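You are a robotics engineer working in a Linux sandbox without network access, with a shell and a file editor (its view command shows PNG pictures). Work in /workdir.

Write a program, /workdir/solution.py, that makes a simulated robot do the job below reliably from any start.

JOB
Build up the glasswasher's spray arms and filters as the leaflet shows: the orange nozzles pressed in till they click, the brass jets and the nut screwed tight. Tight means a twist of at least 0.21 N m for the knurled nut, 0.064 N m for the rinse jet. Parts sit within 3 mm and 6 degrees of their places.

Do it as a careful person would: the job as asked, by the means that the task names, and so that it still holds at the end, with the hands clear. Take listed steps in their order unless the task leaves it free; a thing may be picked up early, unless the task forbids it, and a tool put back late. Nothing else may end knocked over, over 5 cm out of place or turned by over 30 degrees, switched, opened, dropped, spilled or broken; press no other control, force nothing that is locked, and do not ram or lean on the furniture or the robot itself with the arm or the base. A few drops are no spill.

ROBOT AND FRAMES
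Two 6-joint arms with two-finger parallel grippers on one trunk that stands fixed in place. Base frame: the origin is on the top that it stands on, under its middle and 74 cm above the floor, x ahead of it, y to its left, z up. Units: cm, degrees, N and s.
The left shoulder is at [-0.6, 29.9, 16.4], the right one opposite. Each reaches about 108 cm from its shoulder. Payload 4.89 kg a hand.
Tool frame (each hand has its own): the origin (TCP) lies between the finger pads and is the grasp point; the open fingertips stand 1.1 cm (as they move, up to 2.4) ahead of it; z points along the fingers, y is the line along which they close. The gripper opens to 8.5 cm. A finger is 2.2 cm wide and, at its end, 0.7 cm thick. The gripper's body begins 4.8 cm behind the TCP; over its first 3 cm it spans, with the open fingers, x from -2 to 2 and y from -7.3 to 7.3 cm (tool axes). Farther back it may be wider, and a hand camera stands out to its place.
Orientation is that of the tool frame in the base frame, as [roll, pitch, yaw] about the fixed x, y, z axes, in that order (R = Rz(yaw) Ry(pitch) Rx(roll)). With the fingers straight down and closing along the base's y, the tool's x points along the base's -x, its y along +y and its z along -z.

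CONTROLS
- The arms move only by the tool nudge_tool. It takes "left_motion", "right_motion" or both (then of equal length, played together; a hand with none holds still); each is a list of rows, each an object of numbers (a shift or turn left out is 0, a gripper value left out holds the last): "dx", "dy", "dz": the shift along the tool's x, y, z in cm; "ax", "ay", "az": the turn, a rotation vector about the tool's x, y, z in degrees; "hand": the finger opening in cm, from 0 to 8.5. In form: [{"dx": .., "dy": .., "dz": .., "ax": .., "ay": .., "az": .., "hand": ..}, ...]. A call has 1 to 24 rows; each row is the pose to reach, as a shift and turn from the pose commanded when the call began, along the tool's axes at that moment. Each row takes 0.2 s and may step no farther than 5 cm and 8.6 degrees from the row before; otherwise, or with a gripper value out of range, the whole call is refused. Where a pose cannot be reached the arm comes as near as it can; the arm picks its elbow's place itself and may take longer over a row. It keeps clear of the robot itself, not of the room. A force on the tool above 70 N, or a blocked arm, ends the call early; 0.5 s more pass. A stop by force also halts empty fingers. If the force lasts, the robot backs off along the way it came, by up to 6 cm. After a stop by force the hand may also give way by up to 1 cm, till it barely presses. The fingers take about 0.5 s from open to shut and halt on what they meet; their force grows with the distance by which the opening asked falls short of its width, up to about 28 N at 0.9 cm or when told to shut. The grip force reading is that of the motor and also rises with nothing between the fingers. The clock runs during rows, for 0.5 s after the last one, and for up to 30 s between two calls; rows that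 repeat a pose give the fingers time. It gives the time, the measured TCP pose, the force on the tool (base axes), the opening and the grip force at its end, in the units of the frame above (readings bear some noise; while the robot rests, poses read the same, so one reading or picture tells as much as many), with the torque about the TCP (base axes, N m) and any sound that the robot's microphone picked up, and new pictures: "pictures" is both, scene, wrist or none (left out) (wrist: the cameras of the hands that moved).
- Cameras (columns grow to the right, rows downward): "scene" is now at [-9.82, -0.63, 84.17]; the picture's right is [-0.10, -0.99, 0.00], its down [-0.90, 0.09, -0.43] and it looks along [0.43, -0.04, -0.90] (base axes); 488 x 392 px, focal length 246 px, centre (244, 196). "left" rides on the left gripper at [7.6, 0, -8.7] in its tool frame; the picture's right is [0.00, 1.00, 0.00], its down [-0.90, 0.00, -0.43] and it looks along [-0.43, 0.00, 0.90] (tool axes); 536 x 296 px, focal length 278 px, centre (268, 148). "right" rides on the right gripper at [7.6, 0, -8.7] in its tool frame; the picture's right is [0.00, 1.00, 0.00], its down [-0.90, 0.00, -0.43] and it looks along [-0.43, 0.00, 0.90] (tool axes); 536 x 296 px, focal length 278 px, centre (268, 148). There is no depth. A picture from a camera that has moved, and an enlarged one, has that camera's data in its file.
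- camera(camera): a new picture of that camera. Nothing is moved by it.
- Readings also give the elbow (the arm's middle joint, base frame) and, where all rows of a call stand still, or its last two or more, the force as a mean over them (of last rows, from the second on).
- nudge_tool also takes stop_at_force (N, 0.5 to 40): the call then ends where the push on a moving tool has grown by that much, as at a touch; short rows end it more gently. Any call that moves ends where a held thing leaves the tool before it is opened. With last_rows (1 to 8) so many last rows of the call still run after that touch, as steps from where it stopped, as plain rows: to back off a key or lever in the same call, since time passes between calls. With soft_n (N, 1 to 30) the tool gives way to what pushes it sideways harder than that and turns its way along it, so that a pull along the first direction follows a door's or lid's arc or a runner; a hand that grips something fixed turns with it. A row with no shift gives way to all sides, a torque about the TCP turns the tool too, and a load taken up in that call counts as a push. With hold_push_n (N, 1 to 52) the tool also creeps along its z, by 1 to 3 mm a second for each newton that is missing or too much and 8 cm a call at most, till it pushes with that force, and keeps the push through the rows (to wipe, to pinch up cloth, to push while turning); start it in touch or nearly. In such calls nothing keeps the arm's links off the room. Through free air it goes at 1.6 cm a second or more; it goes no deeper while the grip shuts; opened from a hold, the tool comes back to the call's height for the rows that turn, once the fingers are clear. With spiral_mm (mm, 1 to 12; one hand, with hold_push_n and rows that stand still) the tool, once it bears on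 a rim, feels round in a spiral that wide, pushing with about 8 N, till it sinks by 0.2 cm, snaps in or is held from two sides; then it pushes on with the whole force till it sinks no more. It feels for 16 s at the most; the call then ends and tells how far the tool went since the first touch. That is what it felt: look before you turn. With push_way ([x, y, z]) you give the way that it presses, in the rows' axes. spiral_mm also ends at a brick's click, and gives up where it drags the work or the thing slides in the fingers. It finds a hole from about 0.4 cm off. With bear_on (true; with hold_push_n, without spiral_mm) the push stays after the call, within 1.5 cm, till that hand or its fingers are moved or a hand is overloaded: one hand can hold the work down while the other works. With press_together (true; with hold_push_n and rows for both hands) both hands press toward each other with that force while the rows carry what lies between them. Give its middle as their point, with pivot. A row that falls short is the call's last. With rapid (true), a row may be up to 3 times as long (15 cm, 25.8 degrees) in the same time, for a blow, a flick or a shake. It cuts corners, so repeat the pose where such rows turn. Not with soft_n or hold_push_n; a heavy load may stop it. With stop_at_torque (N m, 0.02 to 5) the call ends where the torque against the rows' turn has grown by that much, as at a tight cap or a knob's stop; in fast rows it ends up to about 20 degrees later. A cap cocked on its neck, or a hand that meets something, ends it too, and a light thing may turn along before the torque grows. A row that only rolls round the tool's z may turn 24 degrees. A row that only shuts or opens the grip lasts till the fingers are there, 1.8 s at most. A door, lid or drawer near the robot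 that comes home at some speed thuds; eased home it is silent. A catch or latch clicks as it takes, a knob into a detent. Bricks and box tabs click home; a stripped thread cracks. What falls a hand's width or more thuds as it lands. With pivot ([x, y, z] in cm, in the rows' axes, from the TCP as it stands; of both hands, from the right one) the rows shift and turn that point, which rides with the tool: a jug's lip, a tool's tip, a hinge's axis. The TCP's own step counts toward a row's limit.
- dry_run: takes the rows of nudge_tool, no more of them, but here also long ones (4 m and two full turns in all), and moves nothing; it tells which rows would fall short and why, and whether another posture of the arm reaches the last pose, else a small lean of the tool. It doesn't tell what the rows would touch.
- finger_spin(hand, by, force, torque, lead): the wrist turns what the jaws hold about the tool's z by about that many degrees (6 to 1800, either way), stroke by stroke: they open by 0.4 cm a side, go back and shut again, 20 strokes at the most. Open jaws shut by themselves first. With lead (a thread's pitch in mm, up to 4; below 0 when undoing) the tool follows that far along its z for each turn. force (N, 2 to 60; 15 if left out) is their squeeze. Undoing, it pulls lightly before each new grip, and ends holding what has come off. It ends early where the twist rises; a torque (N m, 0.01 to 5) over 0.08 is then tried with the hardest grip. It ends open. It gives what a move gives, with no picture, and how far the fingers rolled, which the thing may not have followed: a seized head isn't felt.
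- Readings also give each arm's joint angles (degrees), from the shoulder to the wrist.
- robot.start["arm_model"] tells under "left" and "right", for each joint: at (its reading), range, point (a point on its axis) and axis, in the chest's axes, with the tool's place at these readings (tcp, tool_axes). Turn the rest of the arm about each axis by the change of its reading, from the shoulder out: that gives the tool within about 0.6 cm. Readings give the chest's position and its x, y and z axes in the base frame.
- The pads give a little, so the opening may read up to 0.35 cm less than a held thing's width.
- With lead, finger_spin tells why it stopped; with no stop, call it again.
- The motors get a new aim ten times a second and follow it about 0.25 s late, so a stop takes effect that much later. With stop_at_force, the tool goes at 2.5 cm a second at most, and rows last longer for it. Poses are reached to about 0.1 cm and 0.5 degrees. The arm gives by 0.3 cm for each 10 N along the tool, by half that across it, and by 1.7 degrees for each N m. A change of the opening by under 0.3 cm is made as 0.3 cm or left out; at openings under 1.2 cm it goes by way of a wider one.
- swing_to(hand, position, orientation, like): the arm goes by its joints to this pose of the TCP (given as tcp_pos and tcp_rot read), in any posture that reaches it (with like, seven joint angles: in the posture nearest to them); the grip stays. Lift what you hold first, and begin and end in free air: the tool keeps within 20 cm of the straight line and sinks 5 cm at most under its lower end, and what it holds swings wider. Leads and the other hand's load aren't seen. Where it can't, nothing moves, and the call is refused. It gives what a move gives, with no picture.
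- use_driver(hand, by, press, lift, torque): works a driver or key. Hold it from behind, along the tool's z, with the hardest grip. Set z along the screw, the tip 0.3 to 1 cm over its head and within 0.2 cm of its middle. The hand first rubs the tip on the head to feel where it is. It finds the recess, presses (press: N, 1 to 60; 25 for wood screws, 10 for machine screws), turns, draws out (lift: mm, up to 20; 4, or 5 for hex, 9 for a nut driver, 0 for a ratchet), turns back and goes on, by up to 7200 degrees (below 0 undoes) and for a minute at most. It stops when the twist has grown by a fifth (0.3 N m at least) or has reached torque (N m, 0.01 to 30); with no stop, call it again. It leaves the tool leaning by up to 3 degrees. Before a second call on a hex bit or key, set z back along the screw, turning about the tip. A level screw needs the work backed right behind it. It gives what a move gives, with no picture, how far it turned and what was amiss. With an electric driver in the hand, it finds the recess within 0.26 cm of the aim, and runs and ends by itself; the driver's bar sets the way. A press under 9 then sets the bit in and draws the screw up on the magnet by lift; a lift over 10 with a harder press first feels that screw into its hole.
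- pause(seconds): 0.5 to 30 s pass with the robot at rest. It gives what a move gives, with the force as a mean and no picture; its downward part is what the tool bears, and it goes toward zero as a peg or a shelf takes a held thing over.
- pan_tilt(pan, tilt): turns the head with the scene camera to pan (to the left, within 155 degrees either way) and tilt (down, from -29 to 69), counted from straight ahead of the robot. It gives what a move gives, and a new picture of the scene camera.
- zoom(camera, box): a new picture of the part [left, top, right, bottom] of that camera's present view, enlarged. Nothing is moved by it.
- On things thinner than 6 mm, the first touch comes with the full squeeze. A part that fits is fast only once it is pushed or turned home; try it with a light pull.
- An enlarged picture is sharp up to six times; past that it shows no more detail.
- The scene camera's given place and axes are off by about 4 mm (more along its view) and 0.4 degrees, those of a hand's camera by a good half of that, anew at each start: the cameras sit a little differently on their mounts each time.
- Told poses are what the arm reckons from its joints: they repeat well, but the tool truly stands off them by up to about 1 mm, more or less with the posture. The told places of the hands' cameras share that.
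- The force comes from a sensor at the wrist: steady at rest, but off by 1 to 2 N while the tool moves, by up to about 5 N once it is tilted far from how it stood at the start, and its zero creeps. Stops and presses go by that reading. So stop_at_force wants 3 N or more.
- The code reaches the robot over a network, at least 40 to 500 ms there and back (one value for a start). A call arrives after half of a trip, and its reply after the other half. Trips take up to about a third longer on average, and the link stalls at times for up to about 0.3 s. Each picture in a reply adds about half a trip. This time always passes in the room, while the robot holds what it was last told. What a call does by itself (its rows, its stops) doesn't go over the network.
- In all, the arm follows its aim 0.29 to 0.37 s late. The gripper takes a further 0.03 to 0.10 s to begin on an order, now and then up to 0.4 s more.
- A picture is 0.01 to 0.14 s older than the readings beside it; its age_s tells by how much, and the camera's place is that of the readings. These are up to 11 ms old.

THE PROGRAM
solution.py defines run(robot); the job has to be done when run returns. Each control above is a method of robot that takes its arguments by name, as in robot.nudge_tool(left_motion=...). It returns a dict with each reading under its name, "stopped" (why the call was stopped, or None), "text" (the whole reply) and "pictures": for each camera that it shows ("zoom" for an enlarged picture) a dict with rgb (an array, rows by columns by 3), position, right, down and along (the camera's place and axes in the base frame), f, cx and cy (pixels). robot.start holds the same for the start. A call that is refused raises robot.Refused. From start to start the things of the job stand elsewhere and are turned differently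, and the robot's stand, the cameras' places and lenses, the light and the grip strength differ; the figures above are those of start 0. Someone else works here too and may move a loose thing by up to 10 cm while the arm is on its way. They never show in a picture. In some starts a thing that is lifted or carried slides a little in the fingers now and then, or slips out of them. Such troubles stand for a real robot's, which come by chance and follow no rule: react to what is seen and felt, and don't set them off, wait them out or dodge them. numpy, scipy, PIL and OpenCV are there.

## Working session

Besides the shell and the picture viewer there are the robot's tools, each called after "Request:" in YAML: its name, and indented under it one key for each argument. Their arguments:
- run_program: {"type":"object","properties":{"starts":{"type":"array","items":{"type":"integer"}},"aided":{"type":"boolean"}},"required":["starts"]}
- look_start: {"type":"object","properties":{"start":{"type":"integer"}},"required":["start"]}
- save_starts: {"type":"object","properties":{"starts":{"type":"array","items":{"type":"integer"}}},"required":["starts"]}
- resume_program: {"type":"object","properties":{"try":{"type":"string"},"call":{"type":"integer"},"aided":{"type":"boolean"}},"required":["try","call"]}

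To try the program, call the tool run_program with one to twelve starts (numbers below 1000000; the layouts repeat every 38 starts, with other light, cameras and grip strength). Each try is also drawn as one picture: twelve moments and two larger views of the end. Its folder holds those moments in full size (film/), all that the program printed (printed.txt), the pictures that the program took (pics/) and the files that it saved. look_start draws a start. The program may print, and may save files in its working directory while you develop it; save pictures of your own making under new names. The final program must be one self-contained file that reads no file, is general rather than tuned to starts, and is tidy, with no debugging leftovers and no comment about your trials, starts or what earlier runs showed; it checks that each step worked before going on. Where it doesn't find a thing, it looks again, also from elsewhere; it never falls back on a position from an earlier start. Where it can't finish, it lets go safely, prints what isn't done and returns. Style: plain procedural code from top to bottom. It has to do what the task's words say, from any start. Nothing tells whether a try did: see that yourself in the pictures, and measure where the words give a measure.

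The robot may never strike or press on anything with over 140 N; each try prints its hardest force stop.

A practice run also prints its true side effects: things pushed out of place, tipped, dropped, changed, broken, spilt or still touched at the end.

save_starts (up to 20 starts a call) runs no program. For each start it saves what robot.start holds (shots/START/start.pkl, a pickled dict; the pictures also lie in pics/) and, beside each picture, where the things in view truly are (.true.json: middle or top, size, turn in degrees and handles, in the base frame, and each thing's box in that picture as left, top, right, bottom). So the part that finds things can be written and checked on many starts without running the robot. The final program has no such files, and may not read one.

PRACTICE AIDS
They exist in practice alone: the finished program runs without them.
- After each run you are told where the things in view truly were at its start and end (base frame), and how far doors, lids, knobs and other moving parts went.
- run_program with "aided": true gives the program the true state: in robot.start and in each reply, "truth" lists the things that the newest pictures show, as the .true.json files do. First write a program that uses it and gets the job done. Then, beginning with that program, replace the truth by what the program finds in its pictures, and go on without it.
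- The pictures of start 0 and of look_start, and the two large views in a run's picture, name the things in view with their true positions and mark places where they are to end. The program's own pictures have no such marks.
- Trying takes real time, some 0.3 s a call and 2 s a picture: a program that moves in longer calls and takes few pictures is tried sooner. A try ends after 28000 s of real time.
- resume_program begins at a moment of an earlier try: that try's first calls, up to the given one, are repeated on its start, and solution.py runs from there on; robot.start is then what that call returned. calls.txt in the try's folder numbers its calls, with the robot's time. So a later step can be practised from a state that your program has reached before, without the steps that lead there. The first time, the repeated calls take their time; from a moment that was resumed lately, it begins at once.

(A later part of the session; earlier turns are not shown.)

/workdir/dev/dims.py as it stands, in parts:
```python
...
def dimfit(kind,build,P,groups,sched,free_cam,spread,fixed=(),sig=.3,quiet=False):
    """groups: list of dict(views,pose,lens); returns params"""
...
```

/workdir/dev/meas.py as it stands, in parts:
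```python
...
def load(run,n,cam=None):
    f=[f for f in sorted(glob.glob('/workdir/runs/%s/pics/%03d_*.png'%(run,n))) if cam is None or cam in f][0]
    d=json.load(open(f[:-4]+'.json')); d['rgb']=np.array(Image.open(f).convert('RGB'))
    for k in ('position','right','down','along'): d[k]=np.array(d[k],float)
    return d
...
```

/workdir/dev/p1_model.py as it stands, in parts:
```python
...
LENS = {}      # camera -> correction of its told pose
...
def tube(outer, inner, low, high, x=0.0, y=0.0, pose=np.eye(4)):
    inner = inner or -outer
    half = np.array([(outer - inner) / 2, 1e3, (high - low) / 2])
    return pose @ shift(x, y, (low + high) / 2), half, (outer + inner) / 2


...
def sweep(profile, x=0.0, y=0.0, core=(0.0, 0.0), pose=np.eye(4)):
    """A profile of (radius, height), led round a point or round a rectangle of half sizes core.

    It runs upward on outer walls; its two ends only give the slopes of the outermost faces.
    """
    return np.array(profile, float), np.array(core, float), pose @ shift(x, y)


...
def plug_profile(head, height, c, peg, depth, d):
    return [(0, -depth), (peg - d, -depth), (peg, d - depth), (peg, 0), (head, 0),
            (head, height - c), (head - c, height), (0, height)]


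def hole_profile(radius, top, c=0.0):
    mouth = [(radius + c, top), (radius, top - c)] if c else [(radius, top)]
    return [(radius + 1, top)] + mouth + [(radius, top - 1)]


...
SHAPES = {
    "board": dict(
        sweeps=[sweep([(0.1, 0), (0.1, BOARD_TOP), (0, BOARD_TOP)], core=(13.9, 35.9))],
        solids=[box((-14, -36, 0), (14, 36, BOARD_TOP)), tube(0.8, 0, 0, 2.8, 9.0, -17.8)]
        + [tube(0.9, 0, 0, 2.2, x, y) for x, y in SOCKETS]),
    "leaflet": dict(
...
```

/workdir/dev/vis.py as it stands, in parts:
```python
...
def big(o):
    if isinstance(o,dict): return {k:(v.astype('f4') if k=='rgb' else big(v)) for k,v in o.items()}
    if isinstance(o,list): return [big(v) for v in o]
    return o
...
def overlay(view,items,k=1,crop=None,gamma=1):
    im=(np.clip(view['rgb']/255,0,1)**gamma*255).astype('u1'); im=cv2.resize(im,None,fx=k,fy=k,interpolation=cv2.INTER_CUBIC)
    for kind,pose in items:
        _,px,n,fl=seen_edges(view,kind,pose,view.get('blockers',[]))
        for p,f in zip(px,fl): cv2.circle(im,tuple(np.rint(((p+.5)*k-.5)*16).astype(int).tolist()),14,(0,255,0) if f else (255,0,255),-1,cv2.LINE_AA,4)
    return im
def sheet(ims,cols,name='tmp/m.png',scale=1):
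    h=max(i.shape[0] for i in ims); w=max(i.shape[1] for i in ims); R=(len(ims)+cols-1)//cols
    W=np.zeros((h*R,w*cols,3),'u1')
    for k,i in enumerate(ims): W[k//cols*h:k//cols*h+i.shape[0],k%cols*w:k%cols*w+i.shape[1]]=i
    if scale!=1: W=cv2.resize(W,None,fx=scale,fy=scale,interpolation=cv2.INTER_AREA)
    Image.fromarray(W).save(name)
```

View /workdir/tmp/m.png

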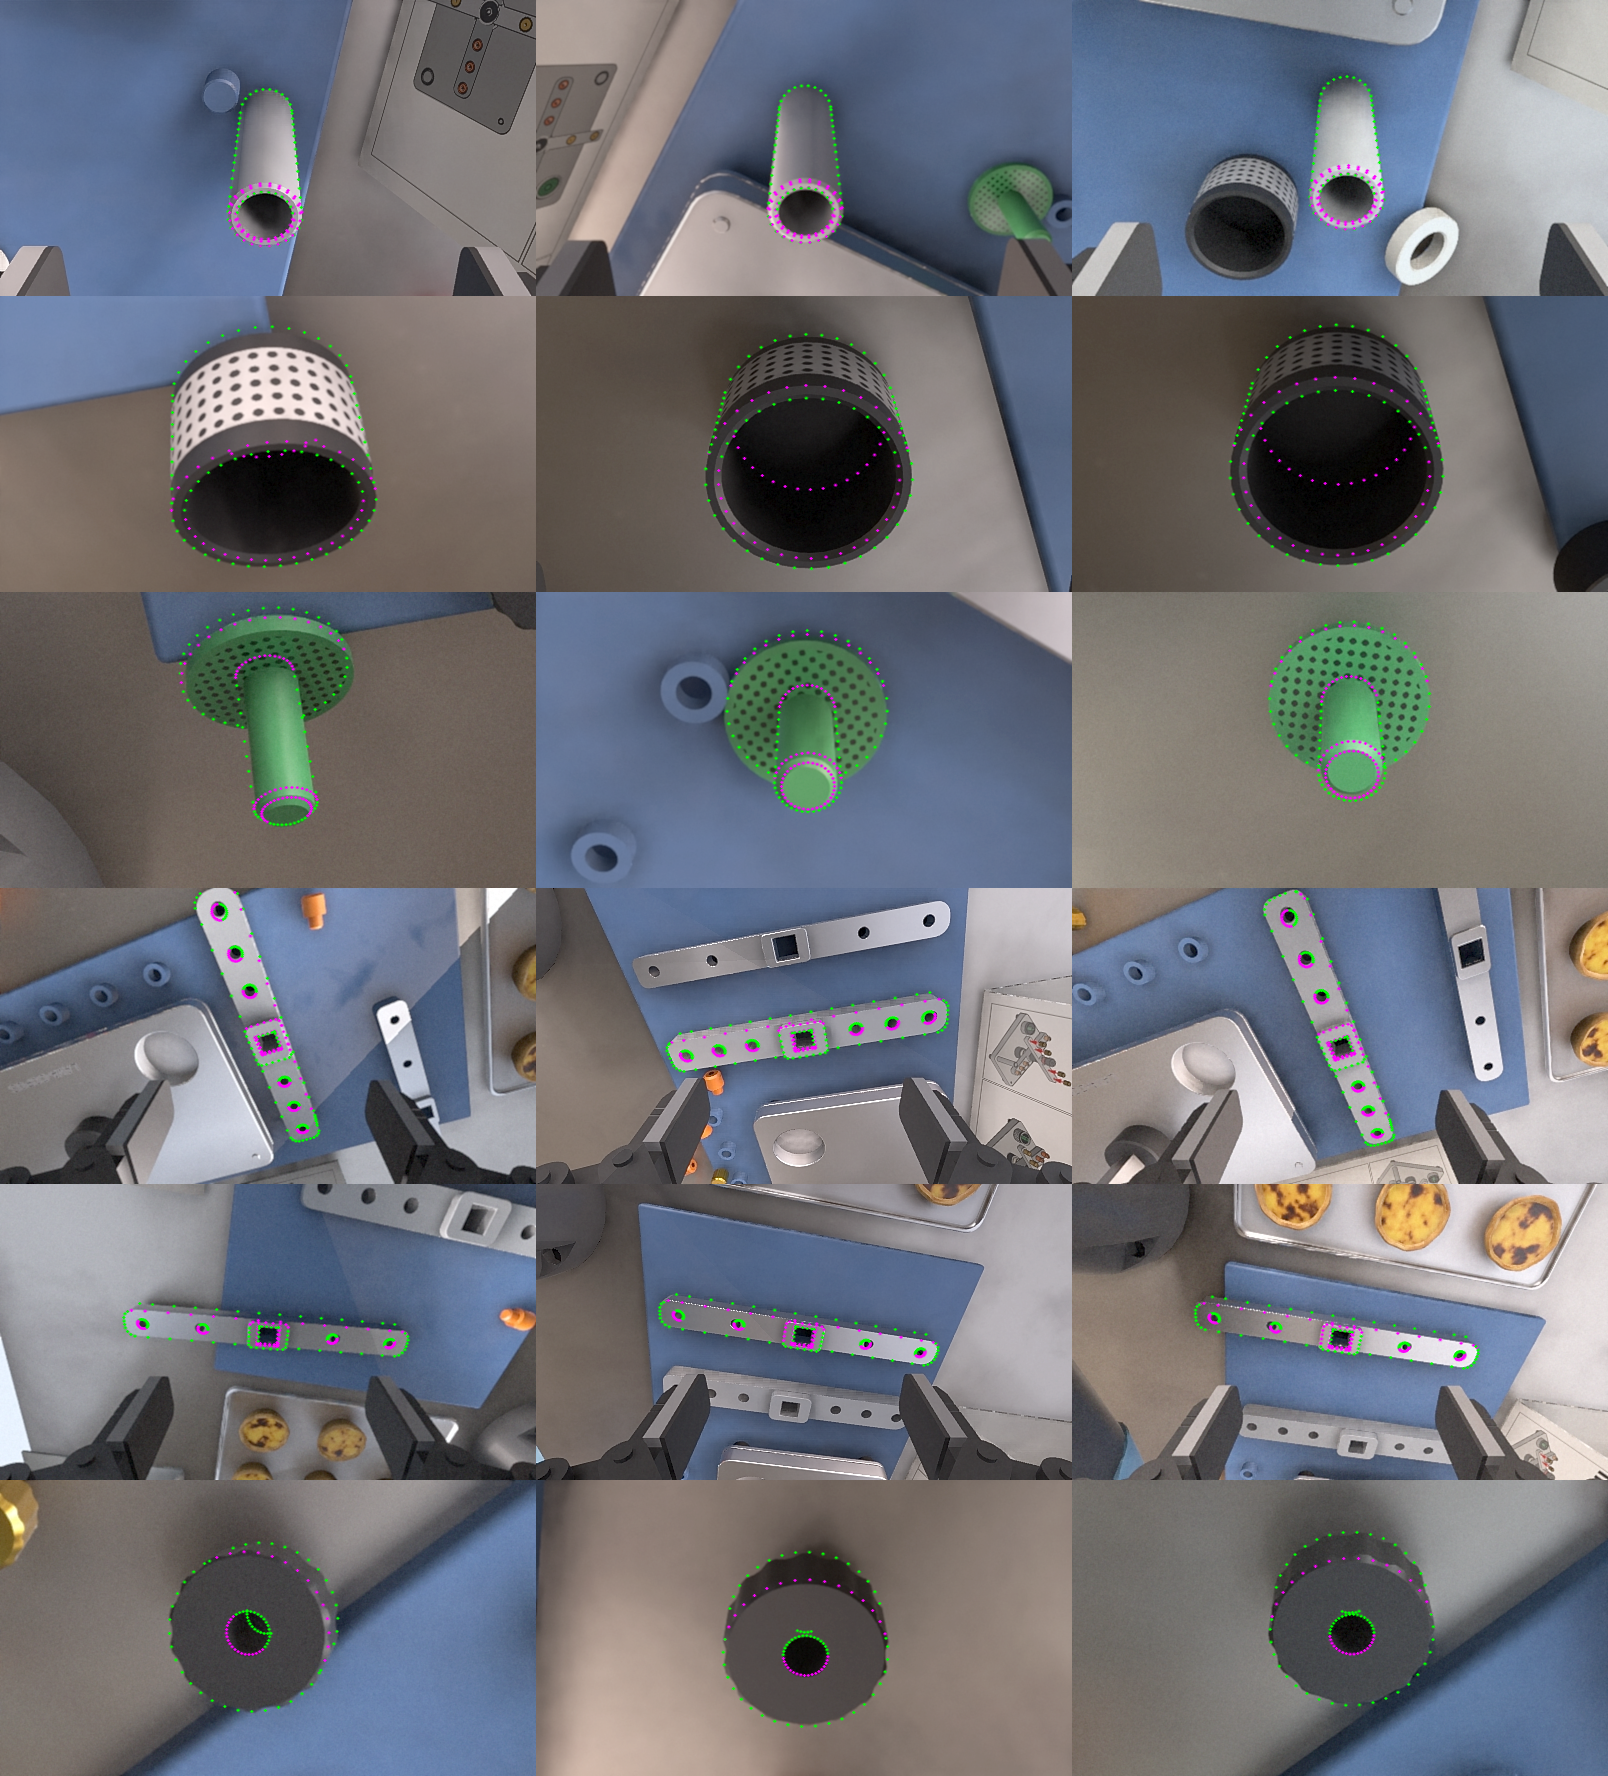

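```bash
cd /workdir && cat > tmp/a.py <<'E'
exec(open('/workdir/dev/dims.py').read())
ALL=pickle.load(open('tmp/parts.pkl','rb'))
def ring(p): return dict(sweeps=[sweep([(p['ri']+p['ci'],0),(p['ro']-p['c'],0),(p['ro'],p['c']),(p['ro'],p['h']-p['c']),(p['ro']-p['c'],p['h']),(p['ri']+p['ci'],p['h']),(p['ri'],p['h']-p['ci']),(p['ri'],p['ci']),(p['ri']+p['ci'],0),(p['ro']-p['c'],0)])],solids=[tube(p['ro'],p['ri'],0,p['h'])])
def plug(p): return dict(sweeps=[sweep(plug_profile(p['r'],p['h'],p['c'],p['pr'],p['pd'],p['pc']))])
def cup(p): return dict(sweeps=[sweep([(0,0),(p['ro']-p['c'],0),(p['ro'],p['c']),(p['ro'],p['h']-p['c2']),(p['ro']-p['c2'],p['h']),(p['ri']+p['ci'],p['h']),(p['ri'],p['h']-p['ci']),(p['ri'],1)])])
def sieve(p): return dict(sweeps=[sweep([(0,0),(p['r']-p['c0'],0),(p['r'],p['c0']),(p['r'],p['t']),(p['s'],p['t']),(p['s'],p['h']-p['c']),(p['s']-p['c'],p['h']),(0,p['h'])])],solids=[tube(p['r'],0,0,p['t']),tube(p['s'],0,0,p['h'])])
def nut(p): return dict(sweeps=[sweep([(0,p['b']),(p['r'],p['b']),(p['r'],p['h']-p['c']),(p['r']-p['c'],p['h']),(p['ri'],p['h']),(p['ri'],1)])])
def arm(p):
    n=3 if 'x3' in p else 2; holes=[s*p['x%d'%(i+1)] for i in range(n) for s in(-1,1)]
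    return dict(sweeps=[sweep([(0,0),(p['cr'],0),(p['cr'],p['t']),(0,p['t'])],core=(p['L']-p['cr'],p['w']-p['cr'])),
       sweep([(p['hc'],p['t']-1),(p['hc'],p['h']-p['e']),(p['hc']-p['e'],p['h']),(0,p['h'])],core=(p['hl']-p['hc'],p['hw']-p['hc'])),
       sweep(hole_profile(.02,p['h'],p['sc']),core=(p['sq']-.02,)*2)]+[sweep(hole_profile(p['bore'],p['t']),x) for x in holes])
K={'overflow pipe':(ring,dict(ro=1.18,ri=.8,h=9.,c=.08,ci=.08)),'bearing ring':(ring,dict(ro=2.1,ri=1.15,h=1.,c=.1,ci=.1)),
'spacer sleeve':(ring,dict(ro=1.65,ri=1.22,h=2.2,c=.1,ci=.1)),'thrust washer':(ring,dict(ro=1.4,ri=.45,h=1.,c=.1,ci=.1)),
'filter cup':(cup,dict(ro=2.39,ri=2.03,h=3.8,c=.15,c2=.03,ci=.12)),'fine sieve':(sieve,dict(r=2.,c0=.1,t=.5,s=.65,h=4.2,c=.15)),
'knurled nut':(nut,dict(r=1.55,b=.5,h=1.9,c=.1,ri=.42)),'wash nozzle':(plug,dict(r=.8,h=1.4,c=.15,pr=.5,pd=.9,pc=.1)),'rinse jet':(plug,dict(r=.88,h=1.4,c=.15,pr=.39,pd=.5,pc=.1)),
'wash arm':(arm,dict(L=12.,w=1.5,cr=1.1,t=1.8,h=2.4,hl=1.85,hw=1.5,hc=.5,e=.08,sq=.8,sc=.1,bore=.52,x1=4.5,x2=7.5,x3=10.5)),
'rinse arm':(arm,dict(L=12.,w=1.2,cr=1.,t=1.6,h=2.,hl=1.6,hw=1.2,hc=.4,e=.08,sq=.8,sc=.1,bore=.42,x1=5.5,x2=10.5))}
ims=[]
for k in sys.argv[1:]:
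    b,P=K[k]; G=[]
    for a in ALL:
        if a['kind']!=k or min(a['q'])<.4 or len(G)>15: continue
        p=a['pose'].copy(); t=a['t']; sh=SHAPES[k]
        if t['tilt']==0: p[2,3]=(1.2 if t['centre'][2]-t['size'][2]/2>.6 else 0)-sh['low']
        elif t['tilt']!=90 and k not in('filter cup','fine sieve'): continue
        if t['tilt'] not in(0,90): continue
        G.append(dict(views=big(a['views']),pose=p,lens=a['lens']))
    sp=[.1,.1,.05,2,2,0] if k in('wash nozzle','rinse jet') else [.1,.1,.04,.1,.1,1*('arm' in k)]
    if k=='wash nozzle': sp[2]=.2
    st=1 if 'arm' in k or 'pipe' in k else 2
    dimfit(k,b,P,G,[(2*st,3)]*3+[(st,3)]*3+[(st,1.5)]*4,False,sp,sig=.1)
    for g in G[:3]:
        LENS.update(g['lens']); ims.append(overlay(g['views'][1],[(k,g['pose'])],1,gamma=.7))
sheet(ims,3,'tmp/m%d.png'%len(sys.argv))
E
export OMP_NUM_THREADS=1 OPENBLAS_NUM_THREADS=1; (python3 tmp/a.py 'overflow pipe' 'bearing ring' 'spacer sleeve' 'thrust washer' 'wash arm' 'rinse arm' &  python3 tmp/a.py 'filter cup' 'fine sieve' 'knurled nut' 'wash nozzle' 'rinse jet'; wait)
```

```text
filter cup rms 0.77 ro=2.391(8) ri=2.034(9) h=3.806(24) c=0.474(59) c2=0.000(14) ci=0.139(13)
fine sieve rms 0.69 r=1.998(7) c0=0.451(48) t=0.591(28) s=0.648(5) h=4.235(20) c=0.141(9)
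knurled nut rms 0.66 r=1.503(6) b=0.492(36) h=1.948(18) c=0.013(8) ri=0.421(6)
wash nozzle rms 0.54 r=0.798(5) h=1.405(9) c=0.179(9) pr=0.499(5) pd=0.900(8) pc=0.130(9)
rinse jet rms 0.75 r=0.869(3) h=1.391(12) c=0.120(6) pr=0.363(23) pd=0.449(31) pc=0.042(39)
overflow pipe rms 0.56 ro=1.209(4) ri=0.872(6) h=9.036(15) c=0.118(8) ci=0.001(8)
bearing ring rms 0.64 ro=2.087(10) ri=1.173(6) h=0.904(20) c=0.029(46) ci=0.002(9)
spacer sleeve rms 0.77 ro=1.640(8) ri=1.185(6) h=2.085(19) c=0.056(47) ci=-0.002(9)
thrust washer rms 0.56 ro=1.394(10) ri=0.442(6) h=0.881(20) c=0.043(47) ci=0.000(9)
wash arm rms 0.43 L=12.008(26) w=1.506(11) cr=1.057(65) t=1.630(22) h=2.399(25) hl=1.881(17) hw=1.513(17) hc=0.593(54) e=0.004(18) sq=0.782(12) sc=0.007(20) bore=0.459(6) x1=4.496(14) x2=7.595(15) x3=10.693(16)
rinse arm rms 0.46 L=12.012(28) w=1.202(12) cr=0.911(68) t=1.424(24) h=2.001(27) hl=1.695(19) hw=1.207(18) hc=0.395(64) e=0.004(20) sq=0.777(12) sc=0.008(20) bore=0.351(7) x1=5.789(15) x2=10.487(16)
```

View /workdir/tmp/m6.png

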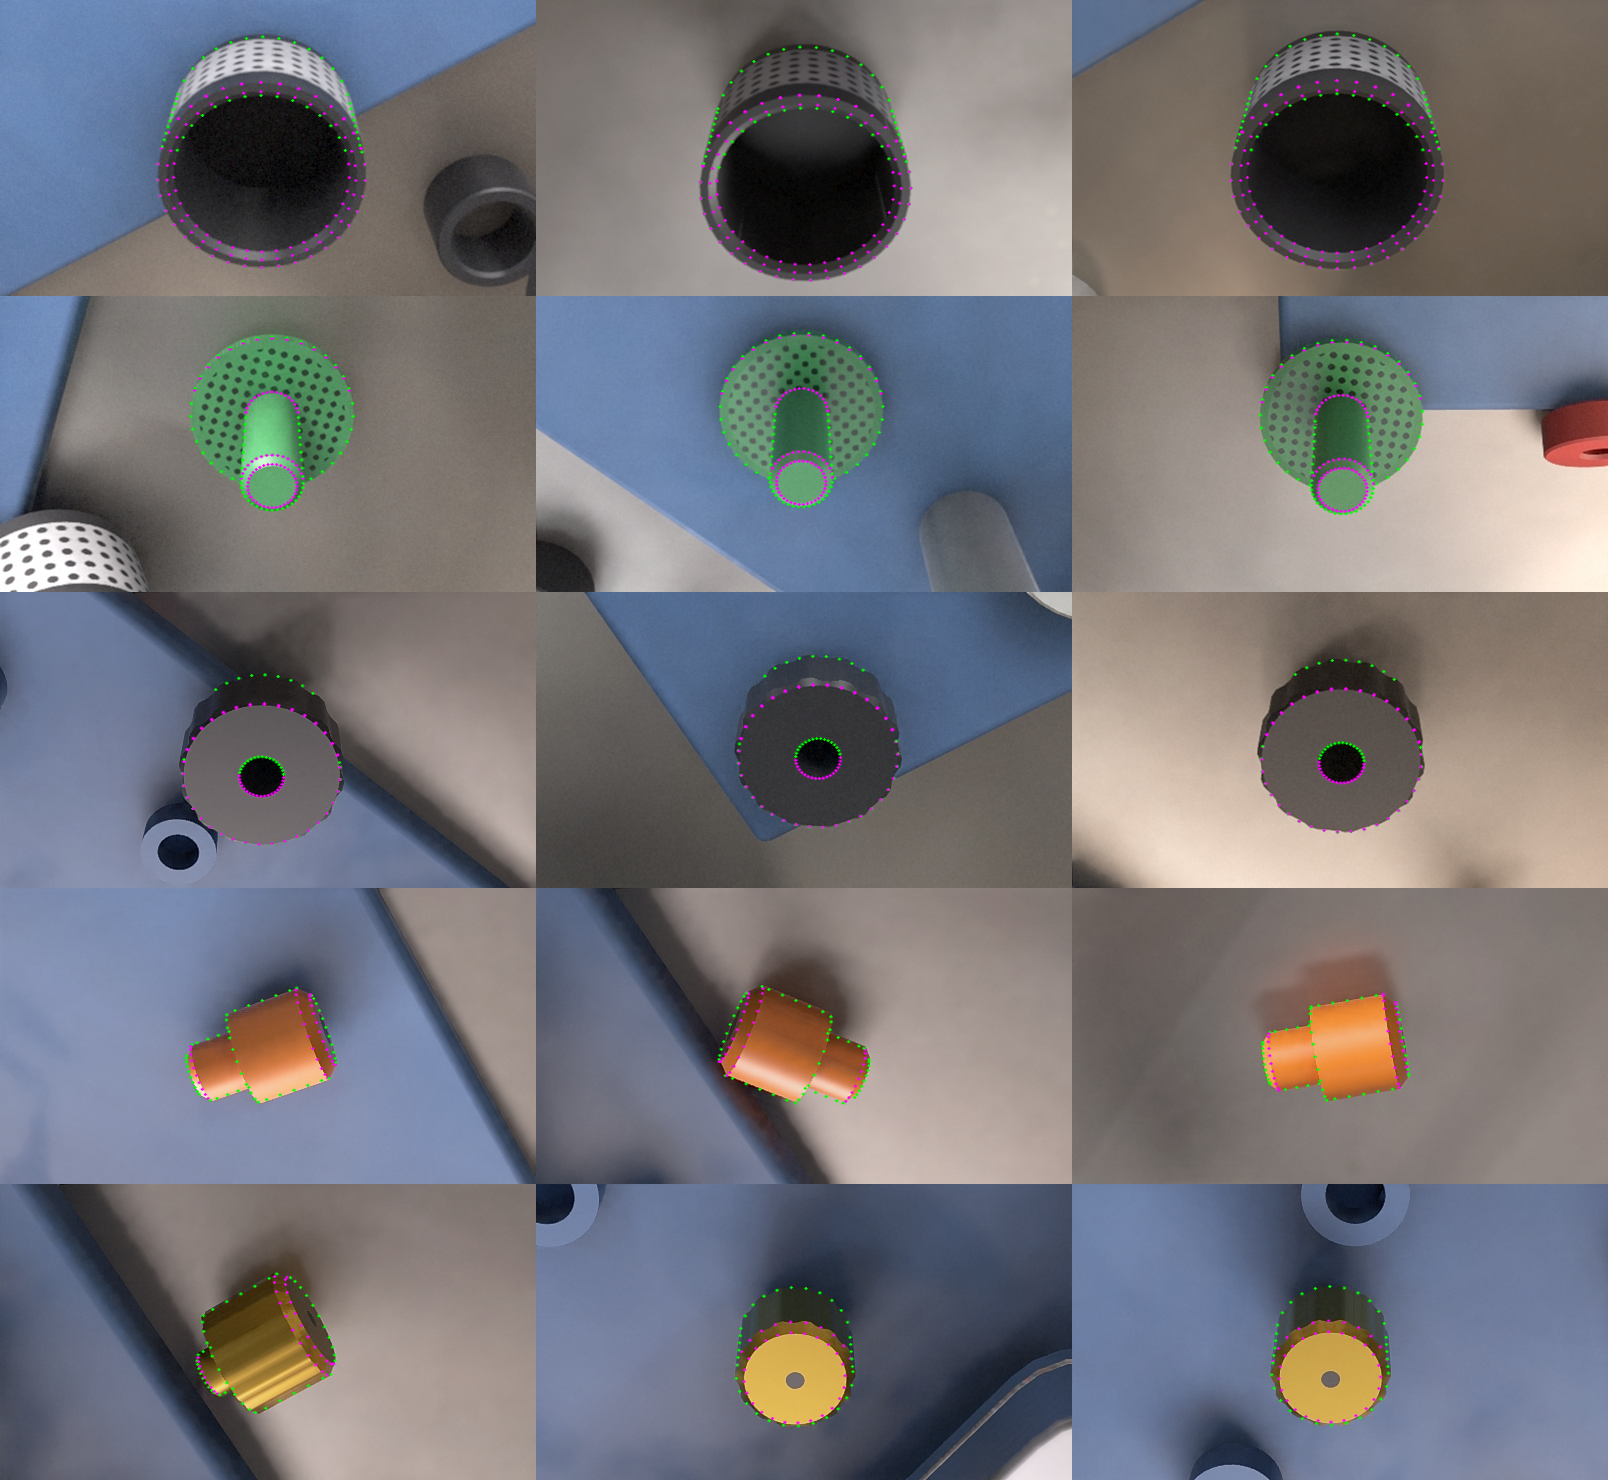

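```bash
cd /workdir && python3 - <<'E'
s=open('tmp/a.py').read()
s=s.replace("dimfit(k,b,P,G,[(2*st,3)]*3+[(st,3)]*3+[(st,1.5)]*4,False,sp,sig=.1)","""SHAPES[k]=dict(SHAPES[k],**b(P))
    for g in G:
        LENS.update(g['lens']); g['p0']=g['pose']; g['pose']=fit(g['views'],k,g['pose'],sp,.2)[0]
    dimfit(k,b,P,G,[(1,1.3)]*8,False,sp,sig=.1)""")
s=s.replace("dict(ro=1.18,ri=.8,h=9.,c=.08,ci=.08)","dict(ro=1.2,ri=.85,h=9.,c=.12,ci=.05)").replace("dict(ro=2.1,ri=1.15,h=1.,c=.1,ci=.1)","dict(ro=2.09,ri=1.16,h=1.,c=.12,ci=.12)").replace("dict(ro=1.65,ri=1.22,h=2.2,c=.1,ci=.1)","dict(ro=1.64,ri=1.17,h=2.2,c=.12,ci=.12)").replace("dict(ro=1.4,ri=.45,h=1.,c=.1,ci=.1)","dict(ro=1.4,ri=.43,h=1.,c=.12,ci=.12)")
s=s.replace("dict(r=1.55,b=.5,h=1.9,c=.1,ri=.42)","dict(r=1.57,b=.6,h=1.9,c=.08,ri=.42)").replace("c=.15,c2=.03,ci=.12","c=.2,c2=.01,ci=.14").replace("c0=.1,t=.5","c0=.2,t=.6")
ims=s.replace("sheet(ims,3,'tmp/m%d.png'%len(sys.argv))","")
open('tmp/a.py','w').write(ims)
E
export OMP_NUM_THREADS=1 OPENBLAS_NUM_THREADS=1; (python3 tmp/a.py 'overflow pipe' 'bearing ring' 'spacer sleeve' 'thrust washer' &  python3 tmp/a.py 'filter cup' 'fine sieve' 'knurled nut' 'wash nozzle' ; wait)
python3 - <<'E'
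exec(open('/workdir/dev/vis.py').read())
ALL=pickle.load(open('tmp/parts.pkl','rb'))
ims=[]
for k,f in (('knurled nut',lambda a:-a['t']['tilt']),('rinse jet',lambda a:-a['t']['tilt']),('bearing ring',lambda a:-a['t']['tilt']),('fine sieve',lambda a:-a['t']['tilt'])):
    a=sorted([a for a in ALL if a['kind']==k],key=f)[0]
    for v in a['views']: ims.append((255*(v['rgb'][:,118:418]/255.)**.6).astype('u1'))
sheet(ims,4)
E
```

```text
filter cup rms 0.61 ro=2.402(4) ri=2.034(4) h=3.820(19) c=0.249(38) c2=0.013(7) ci=0.156(6)
fine sieve rms 0.69 r=1.998(4) c0=0.278(30) t=0.626(18) s=0.650(3) h=4.242(15) c=0.151(4)
knurled nut rms 0.94 r=1.556(3) b=0.660(22) h=1.926(15) c=0.078(4) ri=0.425(3)
wash nozzle rms 0.56 r=0.802(2) h=1.406(4) c=0.182(5) pr=0.504(3) pd=0.899(4) pc=0.133(5)
overflow pipe rms 0.51 ro=1.210(4) ri=0.872(6) h=9.037(15) c=0.123(8) ci=0.000(8)
bearing ring rms 0.71 ro=2.099(3) ri=1.165(3) h=1.017(10) c=0.048(5) ci=0.103(5)
spacer sleeve rms 0.59 ro=1.643(2) ri=1.171(3) h=2.209(10) c=0.051(4) ci=0.104(4)
thrust washer rms 0.69 ro=1.398(3) ri=0.438(3) h=1.004(10) c=0.052(5) ci=0.105(5)
```

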